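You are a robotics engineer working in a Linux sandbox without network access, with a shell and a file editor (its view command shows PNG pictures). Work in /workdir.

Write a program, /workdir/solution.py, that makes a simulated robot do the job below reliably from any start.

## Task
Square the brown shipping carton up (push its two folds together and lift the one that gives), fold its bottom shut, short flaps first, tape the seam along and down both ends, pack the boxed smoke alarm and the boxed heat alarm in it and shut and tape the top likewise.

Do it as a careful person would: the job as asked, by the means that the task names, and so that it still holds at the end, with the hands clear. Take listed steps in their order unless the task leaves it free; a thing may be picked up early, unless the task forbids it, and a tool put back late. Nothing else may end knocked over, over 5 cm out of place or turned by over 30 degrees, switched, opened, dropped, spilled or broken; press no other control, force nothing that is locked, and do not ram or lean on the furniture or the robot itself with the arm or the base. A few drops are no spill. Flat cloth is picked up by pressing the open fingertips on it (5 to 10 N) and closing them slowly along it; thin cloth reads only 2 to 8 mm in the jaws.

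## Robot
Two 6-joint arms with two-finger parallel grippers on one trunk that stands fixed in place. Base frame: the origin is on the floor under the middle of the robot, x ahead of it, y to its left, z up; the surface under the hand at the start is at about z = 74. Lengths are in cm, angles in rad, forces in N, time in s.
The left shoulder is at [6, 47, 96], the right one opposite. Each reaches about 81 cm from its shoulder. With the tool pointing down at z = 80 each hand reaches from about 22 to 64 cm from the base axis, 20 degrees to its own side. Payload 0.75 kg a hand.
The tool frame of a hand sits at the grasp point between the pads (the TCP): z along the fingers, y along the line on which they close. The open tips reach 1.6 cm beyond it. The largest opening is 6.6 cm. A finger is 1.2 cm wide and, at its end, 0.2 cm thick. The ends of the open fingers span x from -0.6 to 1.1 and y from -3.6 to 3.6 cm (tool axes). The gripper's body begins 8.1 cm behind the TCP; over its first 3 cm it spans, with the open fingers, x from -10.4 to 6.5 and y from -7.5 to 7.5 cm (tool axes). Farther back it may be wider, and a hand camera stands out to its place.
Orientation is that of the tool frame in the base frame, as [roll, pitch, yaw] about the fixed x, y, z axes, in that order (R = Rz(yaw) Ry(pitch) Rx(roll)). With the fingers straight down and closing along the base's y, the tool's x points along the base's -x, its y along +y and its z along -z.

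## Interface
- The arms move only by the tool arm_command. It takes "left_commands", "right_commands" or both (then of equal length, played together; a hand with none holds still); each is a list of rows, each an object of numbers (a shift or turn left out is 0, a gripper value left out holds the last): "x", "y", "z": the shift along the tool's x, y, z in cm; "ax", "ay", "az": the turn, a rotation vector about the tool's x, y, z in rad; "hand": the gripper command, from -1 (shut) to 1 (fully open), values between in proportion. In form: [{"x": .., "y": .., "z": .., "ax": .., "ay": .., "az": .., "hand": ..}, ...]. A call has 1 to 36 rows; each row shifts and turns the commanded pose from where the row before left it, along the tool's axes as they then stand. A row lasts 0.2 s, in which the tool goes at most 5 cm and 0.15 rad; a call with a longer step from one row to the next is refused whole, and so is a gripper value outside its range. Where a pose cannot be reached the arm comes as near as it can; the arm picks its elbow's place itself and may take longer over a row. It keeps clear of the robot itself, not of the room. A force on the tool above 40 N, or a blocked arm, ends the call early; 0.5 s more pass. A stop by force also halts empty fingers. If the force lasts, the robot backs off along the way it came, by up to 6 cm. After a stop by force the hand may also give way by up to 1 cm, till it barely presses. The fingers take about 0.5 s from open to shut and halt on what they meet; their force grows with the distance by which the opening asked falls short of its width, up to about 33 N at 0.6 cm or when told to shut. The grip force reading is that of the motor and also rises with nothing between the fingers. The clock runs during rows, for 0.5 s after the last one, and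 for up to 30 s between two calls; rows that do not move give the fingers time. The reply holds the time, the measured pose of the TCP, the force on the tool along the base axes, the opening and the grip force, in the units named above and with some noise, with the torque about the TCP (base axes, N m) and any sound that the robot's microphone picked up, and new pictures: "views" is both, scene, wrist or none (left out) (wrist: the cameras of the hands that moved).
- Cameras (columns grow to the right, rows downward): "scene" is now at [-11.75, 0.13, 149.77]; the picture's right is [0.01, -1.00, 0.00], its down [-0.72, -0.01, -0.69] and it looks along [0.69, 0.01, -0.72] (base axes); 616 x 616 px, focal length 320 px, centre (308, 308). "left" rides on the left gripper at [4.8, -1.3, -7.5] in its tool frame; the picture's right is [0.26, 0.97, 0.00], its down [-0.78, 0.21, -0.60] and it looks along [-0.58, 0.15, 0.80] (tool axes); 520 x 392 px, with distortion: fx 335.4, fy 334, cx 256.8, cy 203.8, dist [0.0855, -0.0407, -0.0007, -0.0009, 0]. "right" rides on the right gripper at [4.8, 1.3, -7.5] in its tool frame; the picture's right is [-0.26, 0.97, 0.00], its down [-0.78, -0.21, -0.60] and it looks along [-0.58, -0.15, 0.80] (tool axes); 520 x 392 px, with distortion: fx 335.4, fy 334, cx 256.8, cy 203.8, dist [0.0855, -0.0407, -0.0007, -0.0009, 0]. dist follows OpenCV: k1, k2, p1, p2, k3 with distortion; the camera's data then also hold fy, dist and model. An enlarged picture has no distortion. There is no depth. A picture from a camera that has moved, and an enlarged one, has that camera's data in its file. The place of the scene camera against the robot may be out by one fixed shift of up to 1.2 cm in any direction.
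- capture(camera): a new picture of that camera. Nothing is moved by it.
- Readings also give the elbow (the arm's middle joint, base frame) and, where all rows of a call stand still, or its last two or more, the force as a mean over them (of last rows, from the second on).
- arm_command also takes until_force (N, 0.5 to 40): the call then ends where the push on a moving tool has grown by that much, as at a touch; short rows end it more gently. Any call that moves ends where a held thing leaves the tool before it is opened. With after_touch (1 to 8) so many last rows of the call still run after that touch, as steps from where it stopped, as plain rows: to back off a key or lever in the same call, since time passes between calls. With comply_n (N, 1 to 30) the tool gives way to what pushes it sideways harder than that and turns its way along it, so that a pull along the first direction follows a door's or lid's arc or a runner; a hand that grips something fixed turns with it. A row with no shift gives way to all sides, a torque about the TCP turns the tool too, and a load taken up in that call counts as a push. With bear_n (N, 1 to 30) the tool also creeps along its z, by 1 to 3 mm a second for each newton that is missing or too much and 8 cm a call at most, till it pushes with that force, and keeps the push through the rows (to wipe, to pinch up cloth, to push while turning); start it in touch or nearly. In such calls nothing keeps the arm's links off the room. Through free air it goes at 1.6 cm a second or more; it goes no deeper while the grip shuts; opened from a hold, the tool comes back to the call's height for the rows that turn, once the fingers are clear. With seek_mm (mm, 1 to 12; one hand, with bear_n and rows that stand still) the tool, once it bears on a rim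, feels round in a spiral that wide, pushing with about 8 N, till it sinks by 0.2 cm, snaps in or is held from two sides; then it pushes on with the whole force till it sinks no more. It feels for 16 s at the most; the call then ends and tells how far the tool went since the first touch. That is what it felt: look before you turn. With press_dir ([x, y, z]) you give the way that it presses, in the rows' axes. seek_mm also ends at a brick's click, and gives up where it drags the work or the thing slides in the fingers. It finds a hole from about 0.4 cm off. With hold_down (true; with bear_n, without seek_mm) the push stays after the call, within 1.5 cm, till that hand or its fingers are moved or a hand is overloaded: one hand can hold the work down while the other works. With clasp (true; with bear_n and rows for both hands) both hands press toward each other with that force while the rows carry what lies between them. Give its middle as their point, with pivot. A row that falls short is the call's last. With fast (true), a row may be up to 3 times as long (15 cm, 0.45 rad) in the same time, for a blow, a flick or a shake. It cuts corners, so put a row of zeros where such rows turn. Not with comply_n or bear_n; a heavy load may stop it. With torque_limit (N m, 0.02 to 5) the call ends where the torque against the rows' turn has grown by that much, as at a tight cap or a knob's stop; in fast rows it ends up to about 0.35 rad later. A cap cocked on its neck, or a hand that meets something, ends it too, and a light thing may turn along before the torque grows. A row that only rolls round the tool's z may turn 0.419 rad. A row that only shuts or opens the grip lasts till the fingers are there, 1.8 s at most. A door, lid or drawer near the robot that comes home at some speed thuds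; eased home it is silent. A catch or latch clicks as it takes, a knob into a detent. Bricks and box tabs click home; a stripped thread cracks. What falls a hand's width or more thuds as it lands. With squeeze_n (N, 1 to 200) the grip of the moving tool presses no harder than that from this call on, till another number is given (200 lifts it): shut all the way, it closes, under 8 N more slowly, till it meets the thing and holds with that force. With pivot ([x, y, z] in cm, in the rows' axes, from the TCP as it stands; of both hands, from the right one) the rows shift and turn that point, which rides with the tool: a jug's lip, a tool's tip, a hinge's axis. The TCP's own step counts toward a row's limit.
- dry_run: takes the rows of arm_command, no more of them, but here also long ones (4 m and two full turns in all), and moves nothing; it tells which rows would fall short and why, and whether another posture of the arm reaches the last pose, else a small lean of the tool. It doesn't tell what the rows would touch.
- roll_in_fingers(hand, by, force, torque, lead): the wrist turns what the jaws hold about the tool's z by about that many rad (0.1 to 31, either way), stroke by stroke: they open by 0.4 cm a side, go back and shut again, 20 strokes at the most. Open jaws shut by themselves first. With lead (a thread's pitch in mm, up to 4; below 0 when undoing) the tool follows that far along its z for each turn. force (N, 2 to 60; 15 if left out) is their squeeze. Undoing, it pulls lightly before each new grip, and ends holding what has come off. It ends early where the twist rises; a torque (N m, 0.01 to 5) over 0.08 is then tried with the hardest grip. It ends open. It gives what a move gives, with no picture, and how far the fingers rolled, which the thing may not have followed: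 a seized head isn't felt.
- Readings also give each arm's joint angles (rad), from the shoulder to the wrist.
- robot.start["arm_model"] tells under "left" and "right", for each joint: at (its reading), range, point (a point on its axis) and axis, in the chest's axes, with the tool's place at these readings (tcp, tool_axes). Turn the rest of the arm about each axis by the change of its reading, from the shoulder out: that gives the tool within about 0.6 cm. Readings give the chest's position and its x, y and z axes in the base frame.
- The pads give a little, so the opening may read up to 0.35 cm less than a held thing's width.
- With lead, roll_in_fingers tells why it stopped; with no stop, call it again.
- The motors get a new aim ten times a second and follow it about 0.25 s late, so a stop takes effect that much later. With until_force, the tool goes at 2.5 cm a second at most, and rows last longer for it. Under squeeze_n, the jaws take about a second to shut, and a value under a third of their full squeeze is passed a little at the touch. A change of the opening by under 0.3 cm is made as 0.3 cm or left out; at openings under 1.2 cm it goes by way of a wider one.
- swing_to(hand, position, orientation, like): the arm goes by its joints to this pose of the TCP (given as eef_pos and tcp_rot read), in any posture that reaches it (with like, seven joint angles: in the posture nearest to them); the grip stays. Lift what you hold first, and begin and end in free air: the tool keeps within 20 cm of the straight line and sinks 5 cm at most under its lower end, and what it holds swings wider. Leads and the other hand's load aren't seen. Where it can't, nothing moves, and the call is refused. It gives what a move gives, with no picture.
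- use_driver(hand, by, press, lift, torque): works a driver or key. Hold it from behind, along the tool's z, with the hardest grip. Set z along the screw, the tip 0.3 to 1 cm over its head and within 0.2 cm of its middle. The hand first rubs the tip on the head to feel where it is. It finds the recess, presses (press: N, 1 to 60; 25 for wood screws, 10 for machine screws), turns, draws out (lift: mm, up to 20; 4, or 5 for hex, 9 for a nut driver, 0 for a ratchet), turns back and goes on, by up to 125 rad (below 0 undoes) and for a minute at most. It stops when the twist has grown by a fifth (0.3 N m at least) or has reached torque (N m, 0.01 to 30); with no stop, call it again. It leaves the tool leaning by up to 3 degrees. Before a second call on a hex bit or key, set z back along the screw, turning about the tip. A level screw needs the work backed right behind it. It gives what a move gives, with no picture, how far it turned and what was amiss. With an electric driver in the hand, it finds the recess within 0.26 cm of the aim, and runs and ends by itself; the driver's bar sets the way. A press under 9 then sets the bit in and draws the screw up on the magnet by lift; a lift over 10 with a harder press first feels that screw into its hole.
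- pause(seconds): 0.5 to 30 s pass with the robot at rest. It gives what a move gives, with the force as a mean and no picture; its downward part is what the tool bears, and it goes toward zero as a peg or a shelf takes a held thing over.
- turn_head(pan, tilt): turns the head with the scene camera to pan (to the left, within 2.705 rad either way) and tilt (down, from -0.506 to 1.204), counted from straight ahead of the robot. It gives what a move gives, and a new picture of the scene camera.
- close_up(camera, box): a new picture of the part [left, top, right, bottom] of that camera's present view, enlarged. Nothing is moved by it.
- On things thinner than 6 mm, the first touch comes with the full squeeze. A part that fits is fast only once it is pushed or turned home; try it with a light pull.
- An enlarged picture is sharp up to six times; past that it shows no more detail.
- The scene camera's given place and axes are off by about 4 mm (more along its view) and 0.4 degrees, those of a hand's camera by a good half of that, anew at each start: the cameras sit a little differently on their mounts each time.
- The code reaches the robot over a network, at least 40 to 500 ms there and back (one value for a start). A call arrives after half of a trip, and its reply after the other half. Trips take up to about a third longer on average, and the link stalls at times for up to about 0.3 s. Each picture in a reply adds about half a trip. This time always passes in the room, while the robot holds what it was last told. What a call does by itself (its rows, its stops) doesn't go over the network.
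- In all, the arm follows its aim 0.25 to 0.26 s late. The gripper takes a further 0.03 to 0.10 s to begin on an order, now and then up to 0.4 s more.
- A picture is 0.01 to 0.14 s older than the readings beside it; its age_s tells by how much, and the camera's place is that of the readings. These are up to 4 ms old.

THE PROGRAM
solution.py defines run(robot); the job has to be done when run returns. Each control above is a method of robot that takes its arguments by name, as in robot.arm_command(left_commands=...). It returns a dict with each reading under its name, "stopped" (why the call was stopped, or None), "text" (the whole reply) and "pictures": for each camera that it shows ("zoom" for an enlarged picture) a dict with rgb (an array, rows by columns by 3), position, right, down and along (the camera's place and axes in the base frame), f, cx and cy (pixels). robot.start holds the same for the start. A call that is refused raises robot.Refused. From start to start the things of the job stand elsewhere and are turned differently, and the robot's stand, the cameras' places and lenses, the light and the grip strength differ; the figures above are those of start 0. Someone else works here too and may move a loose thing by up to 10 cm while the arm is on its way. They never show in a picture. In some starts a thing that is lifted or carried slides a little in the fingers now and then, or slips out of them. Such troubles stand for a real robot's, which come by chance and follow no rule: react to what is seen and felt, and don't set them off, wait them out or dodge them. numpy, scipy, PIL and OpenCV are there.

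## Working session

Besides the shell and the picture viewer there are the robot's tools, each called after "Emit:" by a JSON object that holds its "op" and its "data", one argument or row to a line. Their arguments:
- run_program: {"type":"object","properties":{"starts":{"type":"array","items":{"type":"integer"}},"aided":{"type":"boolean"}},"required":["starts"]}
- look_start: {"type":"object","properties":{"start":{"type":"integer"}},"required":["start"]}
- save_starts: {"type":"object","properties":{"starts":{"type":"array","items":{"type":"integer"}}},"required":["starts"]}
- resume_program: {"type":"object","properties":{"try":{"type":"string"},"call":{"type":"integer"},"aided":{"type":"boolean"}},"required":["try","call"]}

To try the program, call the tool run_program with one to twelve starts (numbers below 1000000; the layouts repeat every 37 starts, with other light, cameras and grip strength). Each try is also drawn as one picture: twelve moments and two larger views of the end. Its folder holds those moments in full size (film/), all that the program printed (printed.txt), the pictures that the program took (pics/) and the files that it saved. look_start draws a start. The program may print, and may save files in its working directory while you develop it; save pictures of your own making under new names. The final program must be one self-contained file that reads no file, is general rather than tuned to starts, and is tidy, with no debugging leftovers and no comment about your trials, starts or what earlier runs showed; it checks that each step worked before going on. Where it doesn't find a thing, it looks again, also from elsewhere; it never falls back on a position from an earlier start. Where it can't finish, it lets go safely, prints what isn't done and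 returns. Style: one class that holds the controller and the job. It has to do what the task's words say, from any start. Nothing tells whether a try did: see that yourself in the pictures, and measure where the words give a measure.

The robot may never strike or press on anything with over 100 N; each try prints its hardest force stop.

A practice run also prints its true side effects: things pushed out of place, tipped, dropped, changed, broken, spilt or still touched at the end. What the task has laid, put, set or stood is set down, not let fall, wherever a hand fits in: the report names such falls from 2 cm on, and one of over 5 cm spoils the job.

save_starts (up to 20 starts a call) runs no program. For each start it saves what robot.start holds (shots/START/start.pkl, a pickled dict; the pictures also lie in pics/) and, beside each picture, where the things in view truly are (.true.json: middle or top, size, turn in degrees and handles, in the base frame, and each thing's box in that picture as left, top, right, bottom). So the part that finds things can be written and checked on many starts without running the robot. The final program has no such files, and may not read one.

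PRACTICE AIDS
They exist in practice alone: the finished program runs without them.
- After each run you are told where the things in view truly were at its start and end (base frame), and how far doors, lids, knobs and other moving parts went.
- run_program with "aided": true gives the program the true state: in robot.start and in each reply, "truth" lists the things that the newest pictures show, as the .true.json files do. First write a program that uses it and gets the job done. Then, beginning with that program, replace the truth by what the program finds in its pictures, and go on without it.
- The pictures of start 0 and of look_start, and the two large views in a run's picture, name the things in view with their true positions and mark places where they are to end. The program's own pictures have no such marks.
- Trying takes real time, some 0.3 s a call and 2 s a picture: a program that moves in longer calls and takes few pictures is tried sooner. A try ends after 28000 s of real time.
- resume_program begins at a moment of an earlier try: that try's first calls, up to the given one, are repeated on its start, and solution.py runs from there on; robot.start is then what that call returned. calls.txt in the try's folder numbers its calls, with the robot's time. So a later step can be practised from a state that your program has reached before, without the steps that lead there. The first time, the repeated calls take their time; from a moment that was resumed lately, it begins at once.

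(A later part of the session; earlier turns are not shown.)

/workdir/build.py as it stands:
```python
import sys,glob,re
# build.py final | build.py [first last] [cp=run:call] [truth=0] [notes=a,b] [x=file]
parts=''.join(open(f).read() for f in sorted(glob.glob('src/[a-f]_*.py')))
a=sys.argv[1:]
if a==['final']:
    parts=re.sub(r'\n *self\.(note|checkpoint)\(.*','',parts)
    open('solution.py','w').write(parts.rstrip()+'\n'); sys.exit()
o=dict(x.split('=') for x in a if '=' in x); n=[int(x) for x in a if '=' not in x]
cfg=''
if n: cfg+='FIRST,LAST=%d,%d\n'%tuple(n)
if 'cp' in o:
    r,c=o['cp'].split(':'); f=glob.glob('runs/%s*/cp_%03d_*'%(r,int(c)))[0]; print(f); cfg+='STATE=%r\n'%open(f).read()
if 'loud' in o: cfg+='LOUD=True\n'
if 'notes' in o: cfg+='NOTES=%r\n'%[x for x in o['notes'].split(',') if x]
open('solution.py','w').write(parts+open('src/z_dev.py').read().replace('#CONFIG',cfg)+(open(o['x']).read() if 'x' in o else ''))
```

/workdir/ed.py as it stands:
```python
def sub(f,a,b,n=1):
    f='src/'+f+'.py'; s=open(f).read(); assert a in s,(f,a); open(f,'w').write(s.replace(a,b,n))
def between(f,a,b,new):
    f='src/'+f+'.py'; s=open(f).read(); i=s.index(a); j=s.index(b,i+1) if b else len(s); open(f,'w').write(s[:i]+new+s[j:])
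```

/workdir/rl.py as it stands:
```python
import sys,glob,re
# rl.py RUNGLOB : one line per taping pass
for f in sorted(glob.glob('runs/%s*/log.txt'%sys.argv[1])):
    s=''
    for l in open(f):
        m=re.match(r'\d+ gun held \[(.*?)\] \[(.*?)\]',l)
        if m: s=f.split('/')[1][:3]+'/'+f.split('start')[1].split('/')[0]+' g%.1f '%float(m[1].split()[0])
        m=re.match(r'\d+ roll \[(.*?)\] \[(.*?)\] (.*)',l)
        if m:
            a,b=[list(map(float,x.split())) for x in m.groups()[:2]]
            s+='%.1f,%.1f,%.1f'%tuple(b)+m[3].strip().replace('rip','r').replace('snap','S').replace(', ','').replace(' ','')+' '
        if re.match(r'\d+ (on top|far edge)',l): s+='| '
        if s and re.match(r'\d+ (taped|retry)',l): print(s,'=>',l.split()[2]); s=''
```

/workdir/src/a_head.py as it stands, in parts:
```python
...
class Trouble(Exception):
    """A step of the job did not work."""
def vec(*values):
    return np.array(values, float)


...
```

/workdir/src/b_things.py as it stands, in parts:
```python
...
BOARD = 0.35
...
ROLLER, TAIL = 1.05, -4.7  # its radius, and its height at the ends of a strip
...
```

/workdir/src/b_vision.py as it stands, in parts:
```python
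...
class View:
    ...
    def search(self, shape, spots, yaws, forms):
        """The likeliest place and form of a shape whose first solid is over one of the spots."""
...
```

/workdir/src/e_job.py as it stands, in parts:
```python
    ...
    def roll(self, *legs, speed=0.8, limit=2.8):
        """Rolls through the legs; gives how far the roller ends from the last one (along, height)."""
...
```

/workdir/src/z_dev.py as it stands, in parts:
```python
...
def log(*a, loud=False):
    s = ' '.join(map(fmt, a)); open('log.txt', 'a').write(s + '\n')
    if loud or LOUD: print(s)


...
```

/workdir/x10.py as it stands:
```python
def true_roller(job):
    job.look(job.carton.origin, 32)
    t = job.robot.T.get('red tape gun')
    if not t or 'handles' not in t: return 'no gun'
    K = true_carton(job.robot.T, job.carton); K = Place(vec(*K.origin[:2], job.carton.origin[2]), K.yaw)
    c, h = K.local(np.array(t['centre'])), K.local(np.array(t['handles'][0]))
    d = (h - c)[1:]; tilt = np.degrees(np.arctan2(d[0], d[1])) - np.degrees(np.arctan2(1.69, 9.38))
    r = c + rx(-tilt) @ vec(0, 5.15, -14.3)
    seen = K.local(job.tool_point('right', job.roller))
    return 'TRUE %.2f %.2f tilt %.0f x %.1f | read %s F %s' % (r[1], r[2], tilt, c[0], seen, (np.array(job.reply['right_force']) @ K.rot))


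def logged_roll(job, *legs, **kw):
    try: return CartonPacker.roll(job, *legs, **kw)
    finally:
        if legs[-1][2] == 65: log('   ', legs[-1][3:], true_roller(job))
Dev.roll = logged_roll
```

```bash
cd /workdir; python3 fw.py 146; python3 fw.py 145 146 | tail -14; python3 rl.py 146 | sed 's/.*| \([^|]*\)$/\1/'; grep -h "taped\|retry" runs/146_*/log.txt | cut -c1-60 | tr '\n' ';'
```

```text
start top lag a35 h35 first z1 low z2 tilt
[[105.     1.1    0.07   0.02  -0.09  -2.4   -1.49  -5.4   -4.28  63.  ]
 [105.     1.4   -0.04   0.12  -0.05  -1.9   -1.58  -4.9   -4.06  62.  ]
 [110.     1.4   -0.18  -0.27  -0.07  -1.6   -2.63  -4.6   -5.78  60.  ]
 [110.     1.3   -0.24  -0.21  -0.1   -1.6   -2.53  -4.6   -5.43  59.  ]
 [111.     1.9    0.17  -1.16   1.01  -0.5   -1.83  -3.5   -4.7   56.  ]
 [111.     1.9    0.    -1.18   0.98  -0.2   -1.65  -3.2   -4.6   56.  ]
 [113.     1.7    0.2   -0.71   0.75  -1.    -2.5   -4.    -5.18  55.  ]
 [113.     2.4    0.15  -0.58   0.95  -0.    -1.79  -3.    -4.84  55.  ]
 [ 37.     2.1    0.39  -1.01   1.25  -0.4   -1.8   -3.4   -4.46  55.  ]
 [ 37.     1.7   -0.16  -1.03   0.81  -0.3   -1.78  -3.3   -4.67  56.  ]
 [ 39.     1.9   -0.14  -1.17   0.78  -0.1   -1.9   -3.1   -4.96  56.  ]
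 [ 39.     2.1    0.16  -1.1    0.94  -0.3   -2.07  -3.3   -4.75  55.  ]
 [ 50.     1.4    0.13  -0.05   0.11  -2.    -2.64  -5.    -5.37  59.  ]
 [ 50.     1.2    0.06  -0.13   0.03  -2.1   -2.5   -5.1   -5.21  60.  ]
 [ 51.     1.7    0.4   -0.54   0.48  -1.8   -2.26  -4.8   -4.86  59.  ]
 [ 51.     1.7   -0.18  -0.55   0.17  -1.    -2.35  -4.    -5.03  59.  ]
 [ 58.     2.1   -0.51   0.32  -0.05  -0.7   -1.03  -3.7   -4.01  61.  ]
 [ 58.     1.8   -0.43  -0.34  -0.21  -1.2   -2.31  -4.2   -4.81  61.  ]
 [ 62.     1.5    0.23  -0.45   0.44  -1.6   -2.37  -4.6   -5.17  59.  ]
 [ 62.     1.7   -0.3   -0.26   0.45  -0.5   -1.25  -3.5   -4.35  58.  ]
 [ 68.     1.4    0.02   0.06  -0.05  -1.9   -1.38  -4.9   -3.97  63.  ]
 [ 68.     1.2    0.26  -0.45  -0.05  -2.6   -2.37  -5.6   -4.77  63.  ]
 [ 90.     1.2   -0.02  -0.31   0.11  -1.9   -3.04  -4.9   -6.28  57.  ]
 [ 90.     1.4    0.08  -0.04   0.29  -1.7   -2.97  -4.7   -5.76  56.  ]]
first [1] [ 1.39 -1.38] sd 0.57 max 1.18
first [1, 2] [ 1.39 -1.38 -0.01] sd 0.57 max 1.17
first [1, 2, 3] [ 0.65 -0.64  0.67  1.04] sd 0.45 max 1.04
first [3] [-0.32  1.18] sd 0.52 max 1.21
first [2, 3] [-0.25  0.88  1.33] sd 0.48 max 1.08
first [2, 4] [-0.33  1.31 -1.45] sd 0.47 max 1.02
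first [2, 3, 4] [-0.25  1.22  0.65 -0.88] sd 0.44 max 0.98
low [1] [ 1.75 -1.48] sd 0.69 max 1.36
low [1, 2] [ 1.74 -1.48  0.31] sd 0.68 max 1.34
low [1, 2, 3] [ 0.92 -0.65  1.07  1.15] sd 0.56 max 1.14
low [3] [-0.1   1.24] sd 0.65 max 1.49
low [2, 3] [-0.    1.29  1.46] sd 0.59 max 1.18
low [2, 4] [-0.06  1.82 -1.66] sd 0.54 max 1.10
low [2, 3, 4] [ 0.01  1.75  0.5  -1.22] sd 0.52 max 1.06
first [1] [ 1.48 -1.34] sd 0.67 max 1.39
first [1, 2] [ 1.65 -1.45  0.68] sd 0.65 max 1.42
first [1, 2, 3] [ 0.85 -0.69  0.7   1.14] sd 0.42 max 1.16
first [3] [-0.21  1.33] sd 0.49 max 1.28
first [2, 3] [-0.22  0.54  1.36] sd 0.47 max 1.21
first [2, 4] [-0.15  1.72 -1.72] sd 0.50 max 1.04
first [2, 3, 4] [-0.12  1.16  0.85 -0.85] sd 0.43 max 1.05
low [1] [ 1.83 -1.43] sd 0.75 max 1.49
low [1, 2] [ 2.07 -1.59  0.96] sd 0.71 max 1.52
low [1, 2, 3] [ 1.26 -0.82  0.98  1.15] sd 0.51 max 1.28
low [3] [-0.01  1.36] sd 0.60 max 1.45
low [2, 3] [-0.01  0.79  1.41] sd 0.56 max 1.28
low [2, 4] [ 0.11  2.12 -1.91] sd 0.53 max 1.23
low [2, 3, 4] [ 0.13  1.68  0.66 -1.23] sd 0.49 max 1.14
0.5,-0.3,0.5r 0.6,-0.2,0.8r 0.7,0.0,0.7 0.6,0.1,0.5 0.7,0.2,0.5 0.7,0.4,0.5S 0.5,-0.5,0.4  => 0.64
0.3,-0.1,0.0r 0.6,0.0,0.5r 0.3,-0.0,0.4 0.3,0.0,0.3 0.3,0.1,0.3 0.4,0.4,0.4S 0.2,-0.3,0.2  => 0.55
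0.2,-0.5,-0.3r 0.3,-0.3,0.0r 0.0,-0.2,-0.2 0.1,-0.2,-0.2S -0.1,-0.2,-0.2  => 0.60
0.1,-0.4,-0.4r 0.1,-0.1,-0.1r -0.2,-0.1,-0.3 -0.1,-0.1,-0.2S -0.1,-0.4,-0.4  => 0.53
0.5,-0.3,0.3r 0.7,-0.0,0.6r 0.6,-0.3,0.6 0.5,-0.3,0.4S 0.2,-0.1,0.2  => 0.58
0.5,-0.3,0.2r 0.5,-0.1,0.4r 0.4,-0.3,0.3 0.4,-0.2,0.2S 0.3,-0.3,0.2  => 0.53
0.0,-0.6,0.1r 0.2,0.0,0.2r 0.2,-0.2,0.3 0.3,-0.2,0.2S -0.0,-0.2,0.2  => 0.61
0.3,0.1,0.2r 0.4,-0.0,0.3r 0.5,-0.3,0.6 0.5,-0.2,0.4S 0.5,-0.0,0.4  => 0.59
0.4,-0.3,0.4r 0.6,-0.1,0.7r 0.6,-0.3,0.9 0.6,-0.2,0.6S 0.3,-0.3,0.3  => 0.52
0.7,-0.6,0.1r 0.9,-0.1,0.2r 0.7,-0.2,0.1 0.7,-0.2,-0.1S 0.6,-0.3,0.0  => 0.52
-0.1,-0.7,-0.1r 0.0,-0.1,-0.1r -0.1,-0.3,-0.1 -0.1,-0.2,-0.1S -0.2,-0.3,-0.1  => 0.60
0.2,-0.2,-0.0r 0.4,0.0,0.3r 0.3,-0.2,0.3 0.1,-0.2,0.2S 0.1,-0.4,0.3  => 0.50
0.3,-0.2,0.1r 0.3,-0.0,0.4r 0.2,-0.1,0.3 0.2,-0.1,0.2 0.2,-0.0,0.2S 0.1,-0.4,0.1  => 0.55
0.1,0.0,-0.1r 0.1,-0.0,0.1r 0.0,-0.1,0.2 -0.1,-0.1,0.1 -0.0,0.0,0.2S -0.2,-0.2,0.1  => 0.51
0.4,-0.3,0.3r 0.6,-0.1,0.8r 0.5,-0.2,0.7 0.4,-0.2,0.5 0.5,-0.1,0.5S 0.2,-0.6,0.5  => 0.61
0.4,-0.3,-0.3r 0.4,-0.1,0.1r 0.3,-0.2,0.0 0.4,-0.3,-0.1 0.4,-0.2,-0.1S 0.4,-0.4,-0.3  => 0.58
0.1,-0.2,0.1r 0.2,-0.1,0.2r 0.1,-0.0,0.2 0.1,0.0,0.2 0.1,0.1,0.2S 0.0,0.2,-0.0  => 0.62
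-0.0,0.0,-0.5r -0.0,-0.1,-0.0r -0.3,-0.1,-0.2 -0.2,0.0,-0.3 -0.2,0.1,-0.3S -0.1,-0.2,-0.4  => 0.52
0.1,-0.2,0.1r 0.3,-0.1,0.3r 0.2,-0.2,0.2 0.2,-0.2,0.2 0.2,-0.1,0.1S 0.1,0.0,0.0  => 0.46
0.3,-0.1,0.2r 0.3,-0.1,0.2r 0.2,-0.1,0.1 0.1,-0.2,0.2 0.1,0.0,0.2S 0.1,0.2,0.2  => 0.42
0.6,-0.2,0.4r 0.6,-0.1,0.8r 0.7,-0.0,0.7 0.7,0.0,0.5 0.7,0.1,0.5 0.8,0.3,0.5S 0.3,-0.2,0.4  => 0.61
0.5,-0.1,-0.0r 0.7,-0.1,0.5r 0.5,-0.1,0.4 0.5,0.1,0.2 0.5,0.1,0.2S 0.4,-0.6,0.1  => 0.56
0.2,-1.0,0.0r 0.3,-0.1,-0.1r 0.3,-0.2,-0.1 0.3,-0.1,-0.1S 0.1,-0.1,-0.2  => 0.58
0.2,-0.4,-0.1r 0.4,-0.1,0.1r 0.3,-0.1,0.0SrSr 0.3,0.1,0.1S  => 0.57
254 taped 0.64  ;472 taped 0.55  ;255 taped 0.60  ;462 taped 0.53  ;260 taped 0.58  ;473 taped 0.53  ;125 retry square_up the carton did not open  |  [36.4 -1.3 7;312 taped 0.61  ;523 taped 0.59  ;257 taped 0.52  ;473 taped 0.52  ;258 taped 0.60  ;474 taped 0.50  ;254 taped 0.55  ;470 taped 0.51  ;257 taped 0.61  ;472 taped 0.58  ;253 taped 0.62  ;424 retry tape a thing slipped out of the fingers  | (37.7 -;507 taped 0.52  ;253 taped 0.46  ;469 taped 0.42  ;255 taped 0.61  ;467 taped 0.56  ;258 taped 0.58  ;463 taped 0.57  ;
```

```bash
cd /workdir && sed -n 1,400p runs/146_start113/log.txt | awk '$1>=73 && $1<=180' | cut -c1-200; grep -n "def square_up" -B2 -A40 src/e_job.py
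```

```text
74 seen heat alarm (7.1 -3.1 83.3|90) 0.73  ERR 0.37 0.19 0.2
76 seen carton (41.1 -20.9 74.0|-3) 0.95 -4.86  ERR 0.69 0.38 1.2 |  wall - B - -0 - 0 T - - - 0
78 q arrival 0.05 [-0.04  0.   -0.04]  
79 still (41.1 -20.9 74.0|-3) (41.1 -20.9 74.0|-3) 541.60 541.69 0.78  
81 q down [75.94 -0.06  1.24  6.7 ]  
82 q down [75.91  0.11  4.97 10.5 ]  
83 q down [75.9   0.3   8.22 15.9 ]  
88 seen carton (39.6 -12.5 74.0|-9) 0.94 -3.94  ERR 0.66 0.33 0.8 |  wall - B - -0 - 0 T - - - 0
90 q arrival 0.50 [-0.3  -0.36 -0.18]  
90 q arrival 0.31 [ 0.02 -0.28 -0.13]  
94 still (39.6 -12.5 74.0|-9) (39.8 -12.6 74.0|-11) 495.19 495.75 0.70  
96 q down [75.88 -0.12  2.53  4.7 ] [75.87 -0.12  1.88  5.2 ]  
97 q down [75.7  -0.1   3.52  7.2 ] [75.75 -0.04  4.38  8.2 ]  
98 q down [75.72  0.12  5.82  8.3 ] [75.71  0.11  2.28  9.6 ]  
99 q down [75.73  0.13  4.68  9.2 ] [75.65  0.25  8.13 14.  ]  
104 seen carton (38.1 -12.3 74.0|3) 0.95 -1.34  ERR 0.61 0.42 1.3 |  wall - B - - - 0 T - - - -
106 q arrival 0.13 [ 0.07 -0.08  0.08]  
106 q arrival 0.21 [-0.02 -0.01 -0.21]  
108 still (38.1 -12.3 74.0|3) (38.1 -12.3 74.0|3) 688.81 688.87 0.95  
109 q down [74.65 -0.17 -2.89  4.  ] [74.84  0.01  0.31  3.5 ]  
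110 q down [74.54 -0.08 -1.17  4.2 ] [74.7   0.07  1.8   4.  ]  
111 q down [74.33 -0.09 -1.67  4.8 ] [74.46  0.03  1.34  3.7 ]  
112 q down [74.28  0.06  2.15  8.  ] [74.38  0.15  5.31 10.8 ]  
113 q down [74.31  0.28  3.88 10.1 ] [74.37  0.14  4.93 10.3 ]  
114 q down [74.3   0.46  7.58 15.6 ] [74.36  0.13  4.36 10.4 ]  
115 q approach 0.09  
116 q approach 0.10  
117 q approach -0.11  
118 q approach -0.20  
120 q pushed 0.57 0.09 0.58 1.23  
122 swung [ -0.03 -32.24  14.69]  
124 seen carton (38.0 -12.8 74.0|6) 0.92 -2.42  ERR 0.71 0.46 1.8 |  [36.4 -1.3 74.9] [ 38.  -21.7  75.2] wall 2 B 0 - 0 0 T 0 - 0 0
125 retry square_up the carton did not open  |  [36.4 -1.3 74.9] [ 38.  -21.7  75.2] wall 2 B 0 - 0 0 T 0 - 0 0
135 seen carton (38.0 -12.9 74.0|6) 0.94 -2.15  ERR 0.71 0.41 1.8 |  wall - B - - - 0 T - - - -
137 q arrival 0.28 [-0.04 -0.28 -0.01]  
137 q arrival 0.15 [ 0.02 -0.07 -0.14]  
141 still (38.0 -12.9 74.0|6) (38.2 -12.8 74.0|5) 517.54 518.50 0.71  
143 q down [75.81 -0.19 -1.95  4.6 ] [75.89 -0.12 -2.78  4.5 ]  
144 q down [75.6  -0.2  -1.28  4.5 ] [75.79 -0.01  0.77  7.  ]  
145 q down [75.62  0.02  1.46  8.2 ] [75.75  0.15  5.14 10.7 ]  
146 q down [75.61  0.21  3.01  9.9 ] [75.74  0.14  4.65 11.8 ]  
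147 q down [75.57  0.37  4.53 10.9 ] [75.74  0.14  3.89 12.2 ]  
148 q down [75.55  0.54  5.97 11.9 ] [75.75  0.15  3.98 13.4 ]  
153 seen carton (38.1 -12.0 74.0|-0) 0.95 -1.56  ERR 0.62 0.43 1.9 |  wall - B - -0 - 0 T - - - -
155 q arrival 0.22 [-0.06 -0.15 -0.14]  
155 q arrival 0.10 [ 0.02  0.01 -0.1 ]  
159 still (38.1 -12.0 74.0|-0) (38.1 -12.0 74.0|0) 687.99 688.57 0.95  
160 q down [74.87  0.04 -0.58  4.4 ] [74.67 -0.16 -4.63  4.5 ]  
161 q down [74.74  0.11  2.1   3.5 ] [74.43 -0.2  -3.21  5.4 ]  
162 q down [74.47  0.04  1.66  5.  ] [74.38 -0.05  1.83 11.9 ]  
163 q down [74.36  0.13  0.29  4.  ] [74.37  0.14  8.04 19.7 ]  
164 q down [74.29  0.26  3.76  9.4 ] [74.36  0.13  7.53 18.8 ]  
165 q down [74.29  0.46  7.96 10.5 ] [74.36  0.13  7.53 19.4 ]  
166 q approach -0.09  
167 q approach 0.01  
169 q pushed 0.57 0.09 0.58 0.80  
171 swung [  0.49 -32.9   14.42]  
173 seen carton (38.6 -10.5 74.0|-1) 0.81 55.06  ERR 0.83 0.49 -0.6 |  [37.9  4.8 81.6] [ 37.8 -12.3  88.5] wall 55 B 0 -0 0 0 T 0 0 0 0
176 seen carton (38.9 -10.6 74.0|0) 0.91 10.01  ERR 1.38 0.42 1.2 |  [37.8  1.3 76.7] [ 37.5 -19.   78.7] wall 14 B 0 -0 0 0 T 0 - 0 0
178 bend in [ 0.05 -0.04 -0.1 ]  
179 bend 60 [0.13 0.12 0.29] [-0.51 -0.29  0.57]  
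310-        self.go_home("right")
311-
312:    def square_up(self):
313-        tube, angle = self.lay_out()
314-        if angle < 75:
315-            fold = self.flank(tube)
316-            if angle < 2 * AJAR:
317-                self.break_open(fold, next(self.rises))
318-                angle = AJAR
319-            self.lift(12, "right")
320-            tube, _ = self.find_tube((tube, angle))
321-            self.bend_square(Place(tube.at(0, FLAT / 2, 0), tube.yaw), angle)
322-            tube, angle = self.find_tube((tube, 88))
323-        if abs(angle - 90) > 15:
324-            raise Trouble("the carton did not stay square")
325-
326-    # ------------------------------------------------------------------------ turning the carton
327-
328-    def tumble(self, start, first, end):
329-        """Clasps the end walls at `start` and stands the carton at the work place with that end up.
330-
331-        On the way the hands, and with them the carton, pitch about the seam's line from the angle `first`.
332-        """
333-        def clasping(stage, gap=0.0, push=0.0):
334-            place, pitch = stage
335-            return {hand: Aim.touching(place.at(0, side * (END + gap), 0),
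336-                                       place.rot @ ry(pitch) @ leaning(hand, 75, 180), UPPER_CORNER, jaw,
337-                                       place.rot @ vec(0, -side * push, 0.04 * push))
338-                    for hand, side in SIDE.items()}
339-
340-        height, last, jaw = CLASPS[end]
341-        aloft = WORK.level(TABLE + 19.5 if first != last else height + 3)
342-        way = [(start, first), (start.raised(3), first)]
343-        way += [(aloft, pitch) for pitch in np.linspace(first, last, 1 + abs(last - first) // 5)]
344-        self.clasp("carton", clasping, way + [(WORK.level(height + rise), last) for rise in (1, -0.3)], 12)
345-        self.carton = WORK
346-
347-    def stand_up(self):
348-        """Stands the lying tube on end, its bottom flaps up."""
349-        tube, angle = self.find_tube()
350-        self.tumble(Place(tube.at(0, WIDTH / 2 * (1 - cos(angle)), FLANK), tube.yaw), -90, "bottom")
351-
352-    def turn_over(self):
```

```bash
cd /workdir && for r in 116 121 123 128 133 134 139 145 146; do python3 rl.py $r; done > /tmp/all.txt; python3 - <<'E'
import re,collections
c=collections.Counter(); ex={}
for l in open('/tmp/all.txt'):
    p=l.split('|')
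    if len(p)<3: continue
    t=p[-1].split('=>')[0].split()
    s=tuple(re.sub(r'[-\d.,]','',x) for x in t)
    mid=sum(re.sub(r'[-\d.,]','',x).count('r') for x in p[1].split())
    k=(mid,s[:2],''.join(s[2:])); c[k]+=1; ex.setdefault(k,[]).append(l.split()[0])
for k,v in c.most_common(): print(v,k,ex[k][:8])
E
```

```text
115 (6, ('r', 'r'), 'S') ['116/25', '116/27', '116/27', '116/28', '116/28', '116/30', '116/30', '116/32']
50 (5, ('r', 'r'), 'S') ['116/26', '116/26', '116/29', '121/38', '121/38', '121/40', '121/41', '121/42']
6 (4, ('r', 'r'), 'S') ['116/29', '116/31', '123/57', '128/58', '133/91', '146/68']
6 (7, ('r', 'r'), 'S') ['116/31', '116/34', '121/47', '128/61', '134/94', '145/107']
6 (6, ('r', 'r'), 'SrSrS') ['116/35', '123/37', '123/39', '128/60', '133/88', '134/101']
3 (6, ('r', 'r'), 'SrS') ['116/33', '133/85', '134/25']
3 (6, ('r', 'rSr'), 'S') ['133/83', '134/90', '134/98']
3 (6, ('r', 'rSr'), 'SrS') ['133/90', '134/97', '139/90']
2 (6, ('r', 'r'), 'SrSrSrS') ['123/56', '145/113']
2 (4, ('r', 'r'), 'SrSrS') ['128/65', '139/110']
2 (5, ('r', 'r'), 'SrSrS') ['139/111', '146/90']
1 (5, ('r', 'rSr'), 'S') ['116/25']
1 (6, ('',), '') ['121/43']
1 (6, ('r', ''), '') ['123/37']
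1 (5, ('r', 'r'), 'SrSrSrS') ['133/81']
1 (6, ('rS',), '') ['139/105']
1 (6, ('r',), '') ['139/105']
1 (4, ('S',), '') ['139/105']
1 (6, ('S',), '') ['139/105']
```

```bash
cd /workdir && cat > /tmp/p.py <<'E'
import sys; sys.path.insert(0,'/workdir')
from ed import sub
sub('e_job','''        press, first = (-8, 0), brink - 1.7
        wall += self.roll((wall + 0.5, first + 2.2, 58, (0, -8)), (wall, first + 0.9, 62, (-4, -3)),
                          (wall, first, 65, press))[0]
        if "snap" in self.heard:
            raise Trouble("the tape broke")
        self.heard.clear()
        for low in brink + TAIL - vec(0, 0.8, 1.6):
            miss = self.roll((wall, low, 65, press))
            if "rip" in self.heard:
                break
        else:
            raise Trouble("the tape did not stick to the far end wall")
        wall, low = vec(wall, low) + miss * vec(1, -1)
''','''        press, before = (-8, 0), len(self.heard)
        wall += self.roll((wall + 0.5, brink + 0.6, 58, (0, -8)), (wall, brink - 0.7, 62, (-4, -3)),
                          (wall, brink - 1.6, 65, press))[0]
        for low in brink - np.arange(3, 6, 0.7):
            if "snap" in self.heard:
                raise Trouble("the tape broke")
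            miss = self.roll((wall, low, 65, press))
            if self.heard[before:].count("rip") >= 2:
                break
        else:
            raise Trouble("the tape did not stick to the far end wall")
        wall, low = vec(wall, low - 0.5) + miss * vec(1, -1)
''')
sub('e_job',"top - ROLLER - 1.5 * BOARD + 2.2 * droop - 1.9 * lag)","top - ROLLER - BOARD + 2 * droop - 1.8 * lag)")
sub('b_things',"ROLLER, TAIL = 1.05, -4.7  # its radius, and its height at the ends of a strip","ROLLER, TAIL = 1.05, -4.7  # its radius, and its height at the start of a strip")
E
python3 /tmp/p.py; grep -n "TAIL" src/*.py | cut -c1-140
sed -i 's/if legs\[-1\]\[2\] == 65: log/if legs[-1][2] == 65 or legs[-1][3:] == ((-5, 0),): log/' x10.py; tail -4 x10.py
cat > fw3.py <<'E'
import sys,glob,re
for f in sorted(glob.glob('runs/%s*/log.txt'%sys.argv[1])):
    L=open(f).read().split('\n'); s=''
    for i,l in enumerate(L):
        if 'far edge' in l: s=f.split('/')[1]+' '
        m=re.match(r'\d+ roll \[(.*?)\] \[(.*?)\](.*)',l)
        t=re.search(r'TRUE (\S+) (\S+) tilt (\S+)',L[i+1]) if m else None
        snd=''.join({'rip':'r','snap':'S'}.get(x.strip(),'') for x in m[3].split(',')) if m else ''
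        if t: s+='%s:%s%s '%(m[1].split()[2][:2],t[2],snd)
        elif m and s: s+=snd
        if re.match(r'\d+ (retry|taped)',l): print(s,'|',l[:60]); s=''
E
python3 build.py notes=x x=x10.py; sed -n 236,311p src/e_job.py
```

```text
src/b_things.py:25:ROLLER, TAIL = 1.05, -4.7  # its radius, and its height at the start of a strip
src/e_job.py:676:        self.move(2.0, right=[start, self.rolling(wall - 2, TAIL, -5)])
src/e_job.py:679:        wall += self.roll((wall, TAIL, -5), (wall, TAIL, -5, press))[0]
src/e_job.py:680:        wall += self.roll((wall, TAIL, -5, press), (wall, -1.5, -5, press))[0]
    try: return CartonPacker.roll(job, *legs, **kw)
    finally:
        if legs[-1][2] == 65 or legs[-1][3:] == ((-5, 0),): log('   ', legs[-1][3:], true_roller(job))
Dev.roll = logged_roll
        def swung(angle, radius, push=0):
            return both((0, -push / 2, -5), (LENGTH + radius * cos(angle), level + BOARD + radius * sin(angle),
                                             (0, push, 0), min(45, 20 + 0.7 * angle)))

        stop, level = tip("left"), tip("right") - 1.2 * sin(27)
        height = level + rise
        for _ in range(4):
            self.move(0.6, right=[self.at_fold("right", fold, FLAT + gap, height) for gap in (3.2, 1.4)])
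            error = tip("right") - level - rise
            self.note("q approach", error)
            if abs(error) < 0.08:
                break
            height -= 0.8 * error
        self.move(0.6, right=self.at_fold("right", fold, FLAT, height, (0, 2, 0)))
        self.move(**both((0, -10, -6), (FLAT - 0.5, height, (0, 18, 0))))
        self.note("q pushed", stop, level, tip("left"), tip("right"))
        self.move(0.4, right=self.at_fold("right", fold, FLAT - 0.6, level + 3.2, (0, 18, 0)))
        self.move_both([swung(20, 17, 8), swung(35, 16.5), swung(50, 16.3), swung(60, 16.3)], 1.0)
        self.note("swung", fold.local(self.tool_point("right", UPPER_CORNER)))
        if self.find_tube()[1] < 2 * AJAR:
            raise Trouble("the carton did not open")
        self.move(1.5, right=[self.at_fold("right", fold, LENGTH + r * cos(a), r * sin(a), lean=45)
                              for a, r in ((48, 17.5), (35, 17.5), (22, 17.8), (14, 19), (18, 22))])

    @staticmethod
    def astride(fold, angle, jaw=2.6, push=0.0, press=0.0):
        """The right jaws astride the corner that was the right fold, with the walls at that angle."""
        lean = min(45, 90 - angle / 2)
        outward = vec(sin(angle), -cos(angle))
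        closing = vec(-cos(lean), sin(lean))
        corner = vec(LENGTH, BOARD) + WIDTH * vec(cos(angle), sin(angle))
        face = corner + BOARD * outward
        if lean < 90 - angle:
            normal, offset = closing, closing @ face + jaw / 2
        else:
            normal, offset = outward, outward @ (face + closing * jaw / 2)
        across, height = np.linalg.solve([vec(0, 1), normal], [corner[1] + BOARD - closing[1] * jaw / 2, offset])
        return Aim.touching(fold.at(0, -across, height), fold.rot @ rx(lean) @ DOWN, TIP, jaw,
                            fold.rot @ vec(0, push, -press))

    def bend_square(self, fold, angle):
        """Swings the walls well past upright, so that they spring back to it.

        Up to upright the left hand keeps the carton from sliding, then the right one by pressing on it.
        """
        def swung(angles):
            return [self.astride(fold, a, push=np.interp(a, [angle, angle + 15, 50, 90], [0, 7, 7, 4])) for a in angles]

        beside = self.astride(fold, angle).shifted(fold.rot @ vec(0, -1.3, 0))
        self.travel(right=beside.shifted(-9 * beside.rot[:, 2]))
        self.move(1.0, right=[beside, self.astride(fold, angle)])
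        self.note("bend in", self.miss("right"))
        self.move(1.5, right=swung(np.linspace(angle, 60, 8)[1:]))
        self.note("bend 60", self.miss("right"), fold.local(self.tool_point("left", UPPER_CORNER)))
        self.move(left=self.at_fold("left", fold, 0, 0.9, (0, 0, -5), 49))
        self.move(1.0, right=swung(range(65, 86, 5)))
        self.note("bend 85", self.miss("right"), fold.local(self.tool_point("left", UPPER_CORNER)))
        fold = Place(fold.at(0, fold.local(self.tool_point("left", UPPER_CORNER))[1], 0), fold.yaw)
        widening = [self.astride(fold, 92, jaw, push=4) for jaw in (3.4, 4.2, 5)]
        self.move(0.7, right=[self.astride(fold, 90, push=4)] + widening)
        self.note("bend open", self.miss("right"), fold.local(self.tool_point("left", UPPER_CORNER)))
        self.move(right=self.astride(fold, 92, 5, push=4, press=14))
        self.note("bend pressed", self.miss("right"), fold.local(self.tool_point("left", UPPER_CORNER)))
        if self.miss("right")[2] > 1.3:
            raise Trouble("a fingertip is caught in the fold")
        self.move(left=[self.at_fold("left", fold, *point, lean=49) for point in ((-0.3, 1), (-4, 3), (-9, 25))])
        self.go_home("left")
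        self.note("bend alone", self.miss("right"))
        self.move(1.5, right=[self.astride(fold, a, 5, press=np.interp(a, [95, 120], [14, 4]))
                              for a in range(97, 138, 5)])
        self.note("bent", self.miss("right"))
        self.reply = self.robot.pause(seconds=3)
        self.move(1.5, right=[self.astride(fold, a, 5, press=2) for a in range(132, 86, -5)])
        self.lift(8, "right")
        self.go_home("right")
```

```bash
cd /workdir && cat > /tmp/p.py <<'E'
import sys; sys.path.insert(0,'/workdir')
from ed import sub
sub('e_job','''(wall + 0.5, brink + 0.6, 58, (0, -8)), (wall, brink - 0.7, 62, (-4, -3)),
                          (wall, brink - 1.6, 65, press))[0]''','''(wall + 0.5, brink + 0.4, 58, (0, -8)), (wall, brink - 0.9, 62, (-4, -3)),
                          (wall, brink - 1.8, 65, press))[0]''')
E
python3 /tmp/p.py; python3 build.py notes=x x=x10.py
```

```text
(no output)
```

Emit:
{"op": "run_program", "data": {
  "starts": [37,111,90,39,110,83,98,56,81,97,105,113],
  "aided": true
}}

```text
start 37: the program ran to its end; ended at 950 s after 495 calls; force stops 0; side effects: none; picture: runs/147_start37/film.png
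truly, at the start (base frame, cm): boxed smoke alarm middle [31.4, 16.4, 79.2], turned 143.0 degrees; brown shipping carton inside top [33.3, -10.5, 82.8], turned -90.0 degrees; boxed heat alarm middle [49.1, 19.3, 79.2], turned 123.0 degrees; brown shipping carton left bottom flap middle [28.8, -7.0, 74.9], turned to 0.0 degrees (shut 90.0, open 0.0); brown shipping carton front bottom flap middle [28.4, -10.5, 74.2], turned to 0.0 degrees (shut 90.0, open 0.0); brown shipping carton left wall middle [39.0, -7.0, 74.9], turned to 2.0 degrees (shut 90.0, open 0.0); brown shipping carton back bottom flap middle [28.4, -27.5, 75.2], turned to 0.0 degrees (shut 90.0, open 0.0); brown shipping carton back wall middle [39.0, -27.5, 75.2], turned to 178.0 degrees (shut 90.0, open 0.0); brown shipping carton left top flap middle [49.2, -7.0, 74.9], turned to 0.0 degrees (shut 90.0, open 0.0); brown shipping carton front top flap middle [49.6, -10.5, 74.2], turned to 0.0 degrees (shut 90.0, open 0.0); brown shipping carton back top flap middle [49.6, -27.5, 75.2], turned to 0.0 degrees (shut 90.0, open 0.0)
truly, at the end (base frame, cm): brown shipping carton middle [43.8, -8.1, 80.5], turned -41.0 degrees; brown shipping carton back top flap middle [35.3, -17.9, 86.8], turned to 90.0 degrees (shut 90.0, open 0.0); brown shipping carton right top flap middle [44.1, -19.8, 86.4], turned to 89.7 degrees (shut 90.0, open 0.0); brown shipping carton back wall middle [32.4, -21.2, 80.5], turned to 90.2 degrees (shut 90.0, open 0.0); brown shipping carton front top flap middle [41.0, -11.3, 86.8], turned to 89.6 degrees (shut 90.0, open 0.0); brown shipping carton left top flap middle [32.2, -9.5, 86.4], turned to 89.7 degrees (shut 90.0, open 0.0); brown shipping carton right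 wall middle [47.3, -22.7, 80.5], turned to 89.8 degrees (shut 90.0, open 0.0); red tape gun middle [43.2, -54.0, 76.9], turned 1.0 degrees
truly, parts that move: brown shipping carton left bottom flap turns from 90 (shut) to 0 (open) degrees: 0 at the start, 0 to 99.8 on the way, 89.7 at the end; brown shipping carton front bottom flap turns from 90 (shut) to 0 (open) degrees: 0 at the start, -4.8 to 90.3 on the way, 90 at the end; brown shipping carton left wall turns from 90 (shut) to 0 (open) degrees: 2 at the start, 2 to 133.5 on the way, 89.8 at the end; brown shipping carton back bottom flap turns from 90 (shut) to 0 (open) degrees: 0 at the start, -7.9 to 90 on the way, 90 at the end; brown shipping carton back wall turns from 90 (shut) to 0 (open) degrees: 178 at the start, 46.5 to 178 on the way, 90.2 at the end; brown shipping carton left top flap turns from 90 (shut) to 0 (open) degrees: 0 at the start, 0 to 97.9 on the way, 89.7 at the end; brown shipping carton front top flap turns from 90 (shut) to 0 (open) degrees: 0 at the start, -11 to 90 on the way, 89.6 at the end; brown shipping carton back top flap turns from 90 (shut) to 0 (open) degrees: 0 at the start, -8.5 to 90.3 on the way, 90 at the end
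245 retry tape a thing slipped out of the fingers  | (37.6 -14.5 88.9|49) wall - B - - 90 - T - - 1 -
256 fallen tape gun (43.6 -51.4 74.0|18) 0.22 0.91  
417 fallen tape gun (43.4 -51.4 74.0|19) 0.22 0.91  
495 end  | (38.1 -14.6 80.5|49) wall - B - - - 90 T 90 90 90 90

start 111: the program ran to its end; ended at 935 s after 490 calls; force stops 0; side effects: none; picture: runs/147_start111/film.png
truly, at the start (base frame, cm): brown shipping carton middle [39.0, -10.5, 74.2], turned -90.0 degrees; boxed smoke alarm middle [31.4, 16.4, 79.2], turned 143.0 degrees; brown shipping carton inside top [33.3, -10.5, 82.8], turned -90.0 degrees; boxed heat alarm middle [49.1, 19.3, 79.2], turned 123.0 degrees; brown shipping carton left bottom flap middle [28.8, -7.0, 74.9], turned to 0.0 degrees (shut 90.0, open 0.0); brown shipping carton front bottom flap middle [28.4, -10.5, 74.2], turned to 0.0 degrees (shut 90.0, open 0.0); brown shipping carton left wall middle [39.0, -7.0, 74.9], turned to 2.0 degrees (shut 90.0, open 0.0); brown shipping carton back bottom flap middle [28.4, -27.5, 75.2], turned to 0.0 degrees (shut 90.0, open 0.0); brown shipping carton back wall middle [39.0, -27.5, 75.2], turned to 178.0 degrees (shut 90.0, open 0.0); brown shipping carton left top flap middle [49.2, -7.0, 74.9], turned to 0.0 degrees (shut 90.0, open 0.0); brown shipping carton front top flap middle [49.6, -10.5, 74.2], turned to 0.0 degrees (shut 90.0, open 0.0); brown shipping carton back top flap middle [49.6, -27.5, 75.2], turned to 0.0 degrees (shut 90.0, open 0.0)
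truly, at the end (base frame, cm): brown shipping carton middle [44.1, -7.8, 80.5], turned -39.0 degrees; boxed smoke alarm middle [42.5, -17.9, 79.9], turned 136.0 degrees; boxed heat alarm middle [34.2, -11.1, 79.9], turned 136.0 degrees; brown shipping carton back top flap middle [35.8, -18.0, 86.8], turned to 89.9 degrees (shut 90.0, open 0.0); brown shipping carton right top flap middle [44.7, -19.5, 86.4], turned to 89.7 degrees (shut 90.0, open 0.0); brown shipping carton back wall middle [33.1, -21.3, 80.5], turned to 90.1 degrees (shut 90.0, open 0.0); brown shipping carton left top flap middle [32.5, -9.6, 86.4], turned to 89.7 degrees (shut 90.0, open 0.0); brown shipping carton front top flap middle [41.3, -11.2, 86.8], turned to 89.6 degrees (shut 90.0, open 0.0); brown shipping carton right wall middle [48.0, -22.3, 80.5], turned to 89.9 degrees (shut 90.0, open 0.0); red tape gun middle [43.2, -54.0, 76.9], turned -1.0 degrees
truly, parts that move: brown shipping carton left bottom flap turns from 90 (shut) to 0 (open) degrees: 0 at the start, 0 to 98.7 on the way, 89.7 at the end; brown shipping carton front bottom flap turns from 90 (shut) to 0 (open) degrees: 0 at the start, -3.8 to 90.3 on the way, 90 at the end; brown shipping carton left wall turns from 90 (shut) to 0 (open) degrees: 2 at the start, 2 to 135 on the way, 89.9 at the end; brown shipping carton back bottom flap turns from 90 (shut) to 0 (open) degrees: 0 at the start, -7.7 to 90 on the way, 90 at the end; brown shipping carton back wall turns from 90 (shut) to 0 (open) degrees: 178 at the start, 45 to 178 on the way, 90.1 at the end; brown shipping carton left top flap turns from 90 (shut) to 0 (open) degrees: 0 at the start, -0.3 to 96.8 on the way, 89.7 at the end; brown shipping carton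 front top flap turns from 90 (shut) to 0 (open) degrees: 0 at the start, -10.9 to 90 on the way, 89.6 at the end; brown shipping carton back top flap turns from 90 (shut) to 0 (open) degrees: 0 at the start, -8.3 to 90.3 on the way, 89.9 at the end
490 end  | (38.6 -14.6 80.5|51) wall - B - - - 90 T 90 90 90 90

start 90: the program ran to its end; ended at 901 s after 495 calls; force stops 0; side effects: none; picture: runs/147_start90/film.png
truly, at the start (base frame, cm): brown shipping carton middle [31.1, -21.2, 74.2], turned -83.0 degrees; boxed smoke alarm middle [31.4, 2.4, 79.2], turned -2.0 degrees; brown shipping carton inside top [25.5, -22.0, 82.8], turned -83.0 degrees; boxed heat alarm middle [49.2, 7.4, 79.2], turned -175.0 degrees; brown shipping carton left wall middle [30.7, -17.7, 74.9], turned to 2.0 degrees (shut 90.0, open 0.0); brown shipping carton left top flap middle [40.8, -16.4, 74.9], turned to 0.0 degrees (shut 90.0, open 0.0); brown shipping carton left bottom flap middle [20.5, -19.1, 74.9], turned to 0.0 degrees (shut 90.0, open 0.0); brown shipping carton back wall middle [33.3, -38.1, 75.2], turned to 178.0 degrees (shut 90.0, open 0.0); brown shipping carton front top flap middle [41.7, -19.8, 74.2], turned to 0.0 degrees (shut 90.0, open 0.0); brown shipping carton back top flap middle [43.9, -36.7, 75.2], turned to 0.0 degrees (shut 90.0, open 0.0); brown shipping carton back bottom flap middle [22.8, -39.4, 75.2], turned to 0.0 degrees (shut 90.0, open 0.0)
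truly, at the end (base frame, cm): brown shipping carton middle [43.4, -7.8, 80.5], turned -42.0 degrees; boxed smoke alarm middle [41.5, -18.0, 79.9], turned -46.0 degrees; brown shipping carton inside top [37.5, -14.2, 74.8], turned -42.0 degrees; boxed heat alarm middle [33.3, -10.3, 79.9], turned -46.0 degrees; brown shipping carton back top flap middle [34.6, -17.4, 86.8], turned to 90.2 degrees (shut 90.0, open 0.0); brown shipping carton right top flap middle [43.3, -19.5, 86.4], turned to 90.0 degrees (shut 90.0, open 0.0); brown shipping carton back wall middle [31.7, -20.6, 80.5], turned to 90.2 degrees (shut 90.0, open 0.0); brown shipping carton right wall middle [46.5, -22.4, 80.5], turned to 89.8 degrees (shut 90.0, open 0.0); brown shipping carton front top flap middle [40.5, -11.0, 86.8], turned to 90.3 degrees (shut 90.0, open 0.0); brown shipping carton left top flap middle [31.7, -8.9, 86.4], turned to 90.0 degrees (shut 90.0, open 0.0); red tape gun middle [38.8, -64.1, 76.9], turned 3.0 degrees
truly, parts that move: brown shipping carton left wall turns from 90 (shut) to 0 (open) degrees: 2 at the start, 2 to 134.3 on the way, 89.8 at the end; brown shipping carton left top flap turns from 90 (shut) to 0 (open) degrees: 0 at the start, 0 to 97.9 on the way, 90 at the end; brown shipping carton left bottom flap turns from 90 (shut) to 0 (open) degrees: 0 at the start, 0 to 99.3 on the way, 89.8 at the end; brown shipping carton back wall turns from 90 (shut) to 0 (open) degrees: 178 at the start, 45.7 to 178 on the way, 90.2 at the end; brown shipping carton front top flap turns from 90 (shut) to 0 (open) degrees: 0 at the start, -9.6 to 90.3 on the way, 90.3 at the end; brown shipping carton back top flap turns from 90 (shut) to 0 (open) degrees: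 0 at the start, -7.2 to 90.3 on the way, 90.2 at the end; brown shipping carton back bottom flap turns from 90 (shut) to 0 (open) degrees: 0 at the start, -5.1 to 90.3 on the way, 90 at the end; brown shipping carton front bottom flap turns from 90 (shut) to 0 (open) degrees: 0 at the start, -2.5 to 90.3 on the way, 90 at the end
257 retry tape a thing slipped out of the fingers  | (37.5 -14.0 88.9|49) wall - B - - - - T - - 1 -
267 fallen tape gun (36.5 -66.2 74.0|31) 0.31 0.93  
421 fallen tape gun (36.6 -66.2 74.0|31) 0.31 0.93  
495 end  | (37.5 -14.2 80.5|48) wall - B - - - 90 T 90 90 90 90

start 39: the program ran to its end; ended at 898 s after 490 calls; force stops 0; side effects: none; picture: runs/147_start39/film.png
truly, at the start (base frame, cm): boxed smoke alarm middle [37.1, 12.1, 79.2], turned 104.0 degrees; brown shipping carton inside top [35.3, -12.4, 82.8], turned -94.0 degrees; boxed heat alarm middle [48.4, 7.0, 79.2], turned 112.0 degrees; brown shipping carton front bottom flap middle [30.4, -12.1, 74.2], turned to 0.0 degrees (shut 90.0, open 0.0); brown shipping carton left bottom flap middle [31.0, -8.6, 74.9], turned to 0.0 degrees (shut 90.0, open 0.0); brown shipping carton back bottom flap middle [29.1, -29.0, 75.2], turned to 0.0 degrees (shut 90.0, open 0.0); brown shipping carton left wall middle [41.2, -9.4, 74.9], turned to 2.0 degrees (shut 90.0, open 0.0); brown shipping carton back wall middle [39.7, -29.8, 75.2], turned to 178.0 degrees (shut 90.0, open 0.0); brown shipping carton left top flap middle [51.5, -10.1, 74.9], turned to 0.0 degrees (shut 90.0, open 0.0); brown shipping carton front top flap middle [51.6, -13.6, 74.2], turned to 0.0 degrees (shut 90.0, open 0.0); brown shipping carton back top flap middle [50.3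, -30.6, 75.2], turned to 0.0 degrees (shut 90.0, open 0.0)
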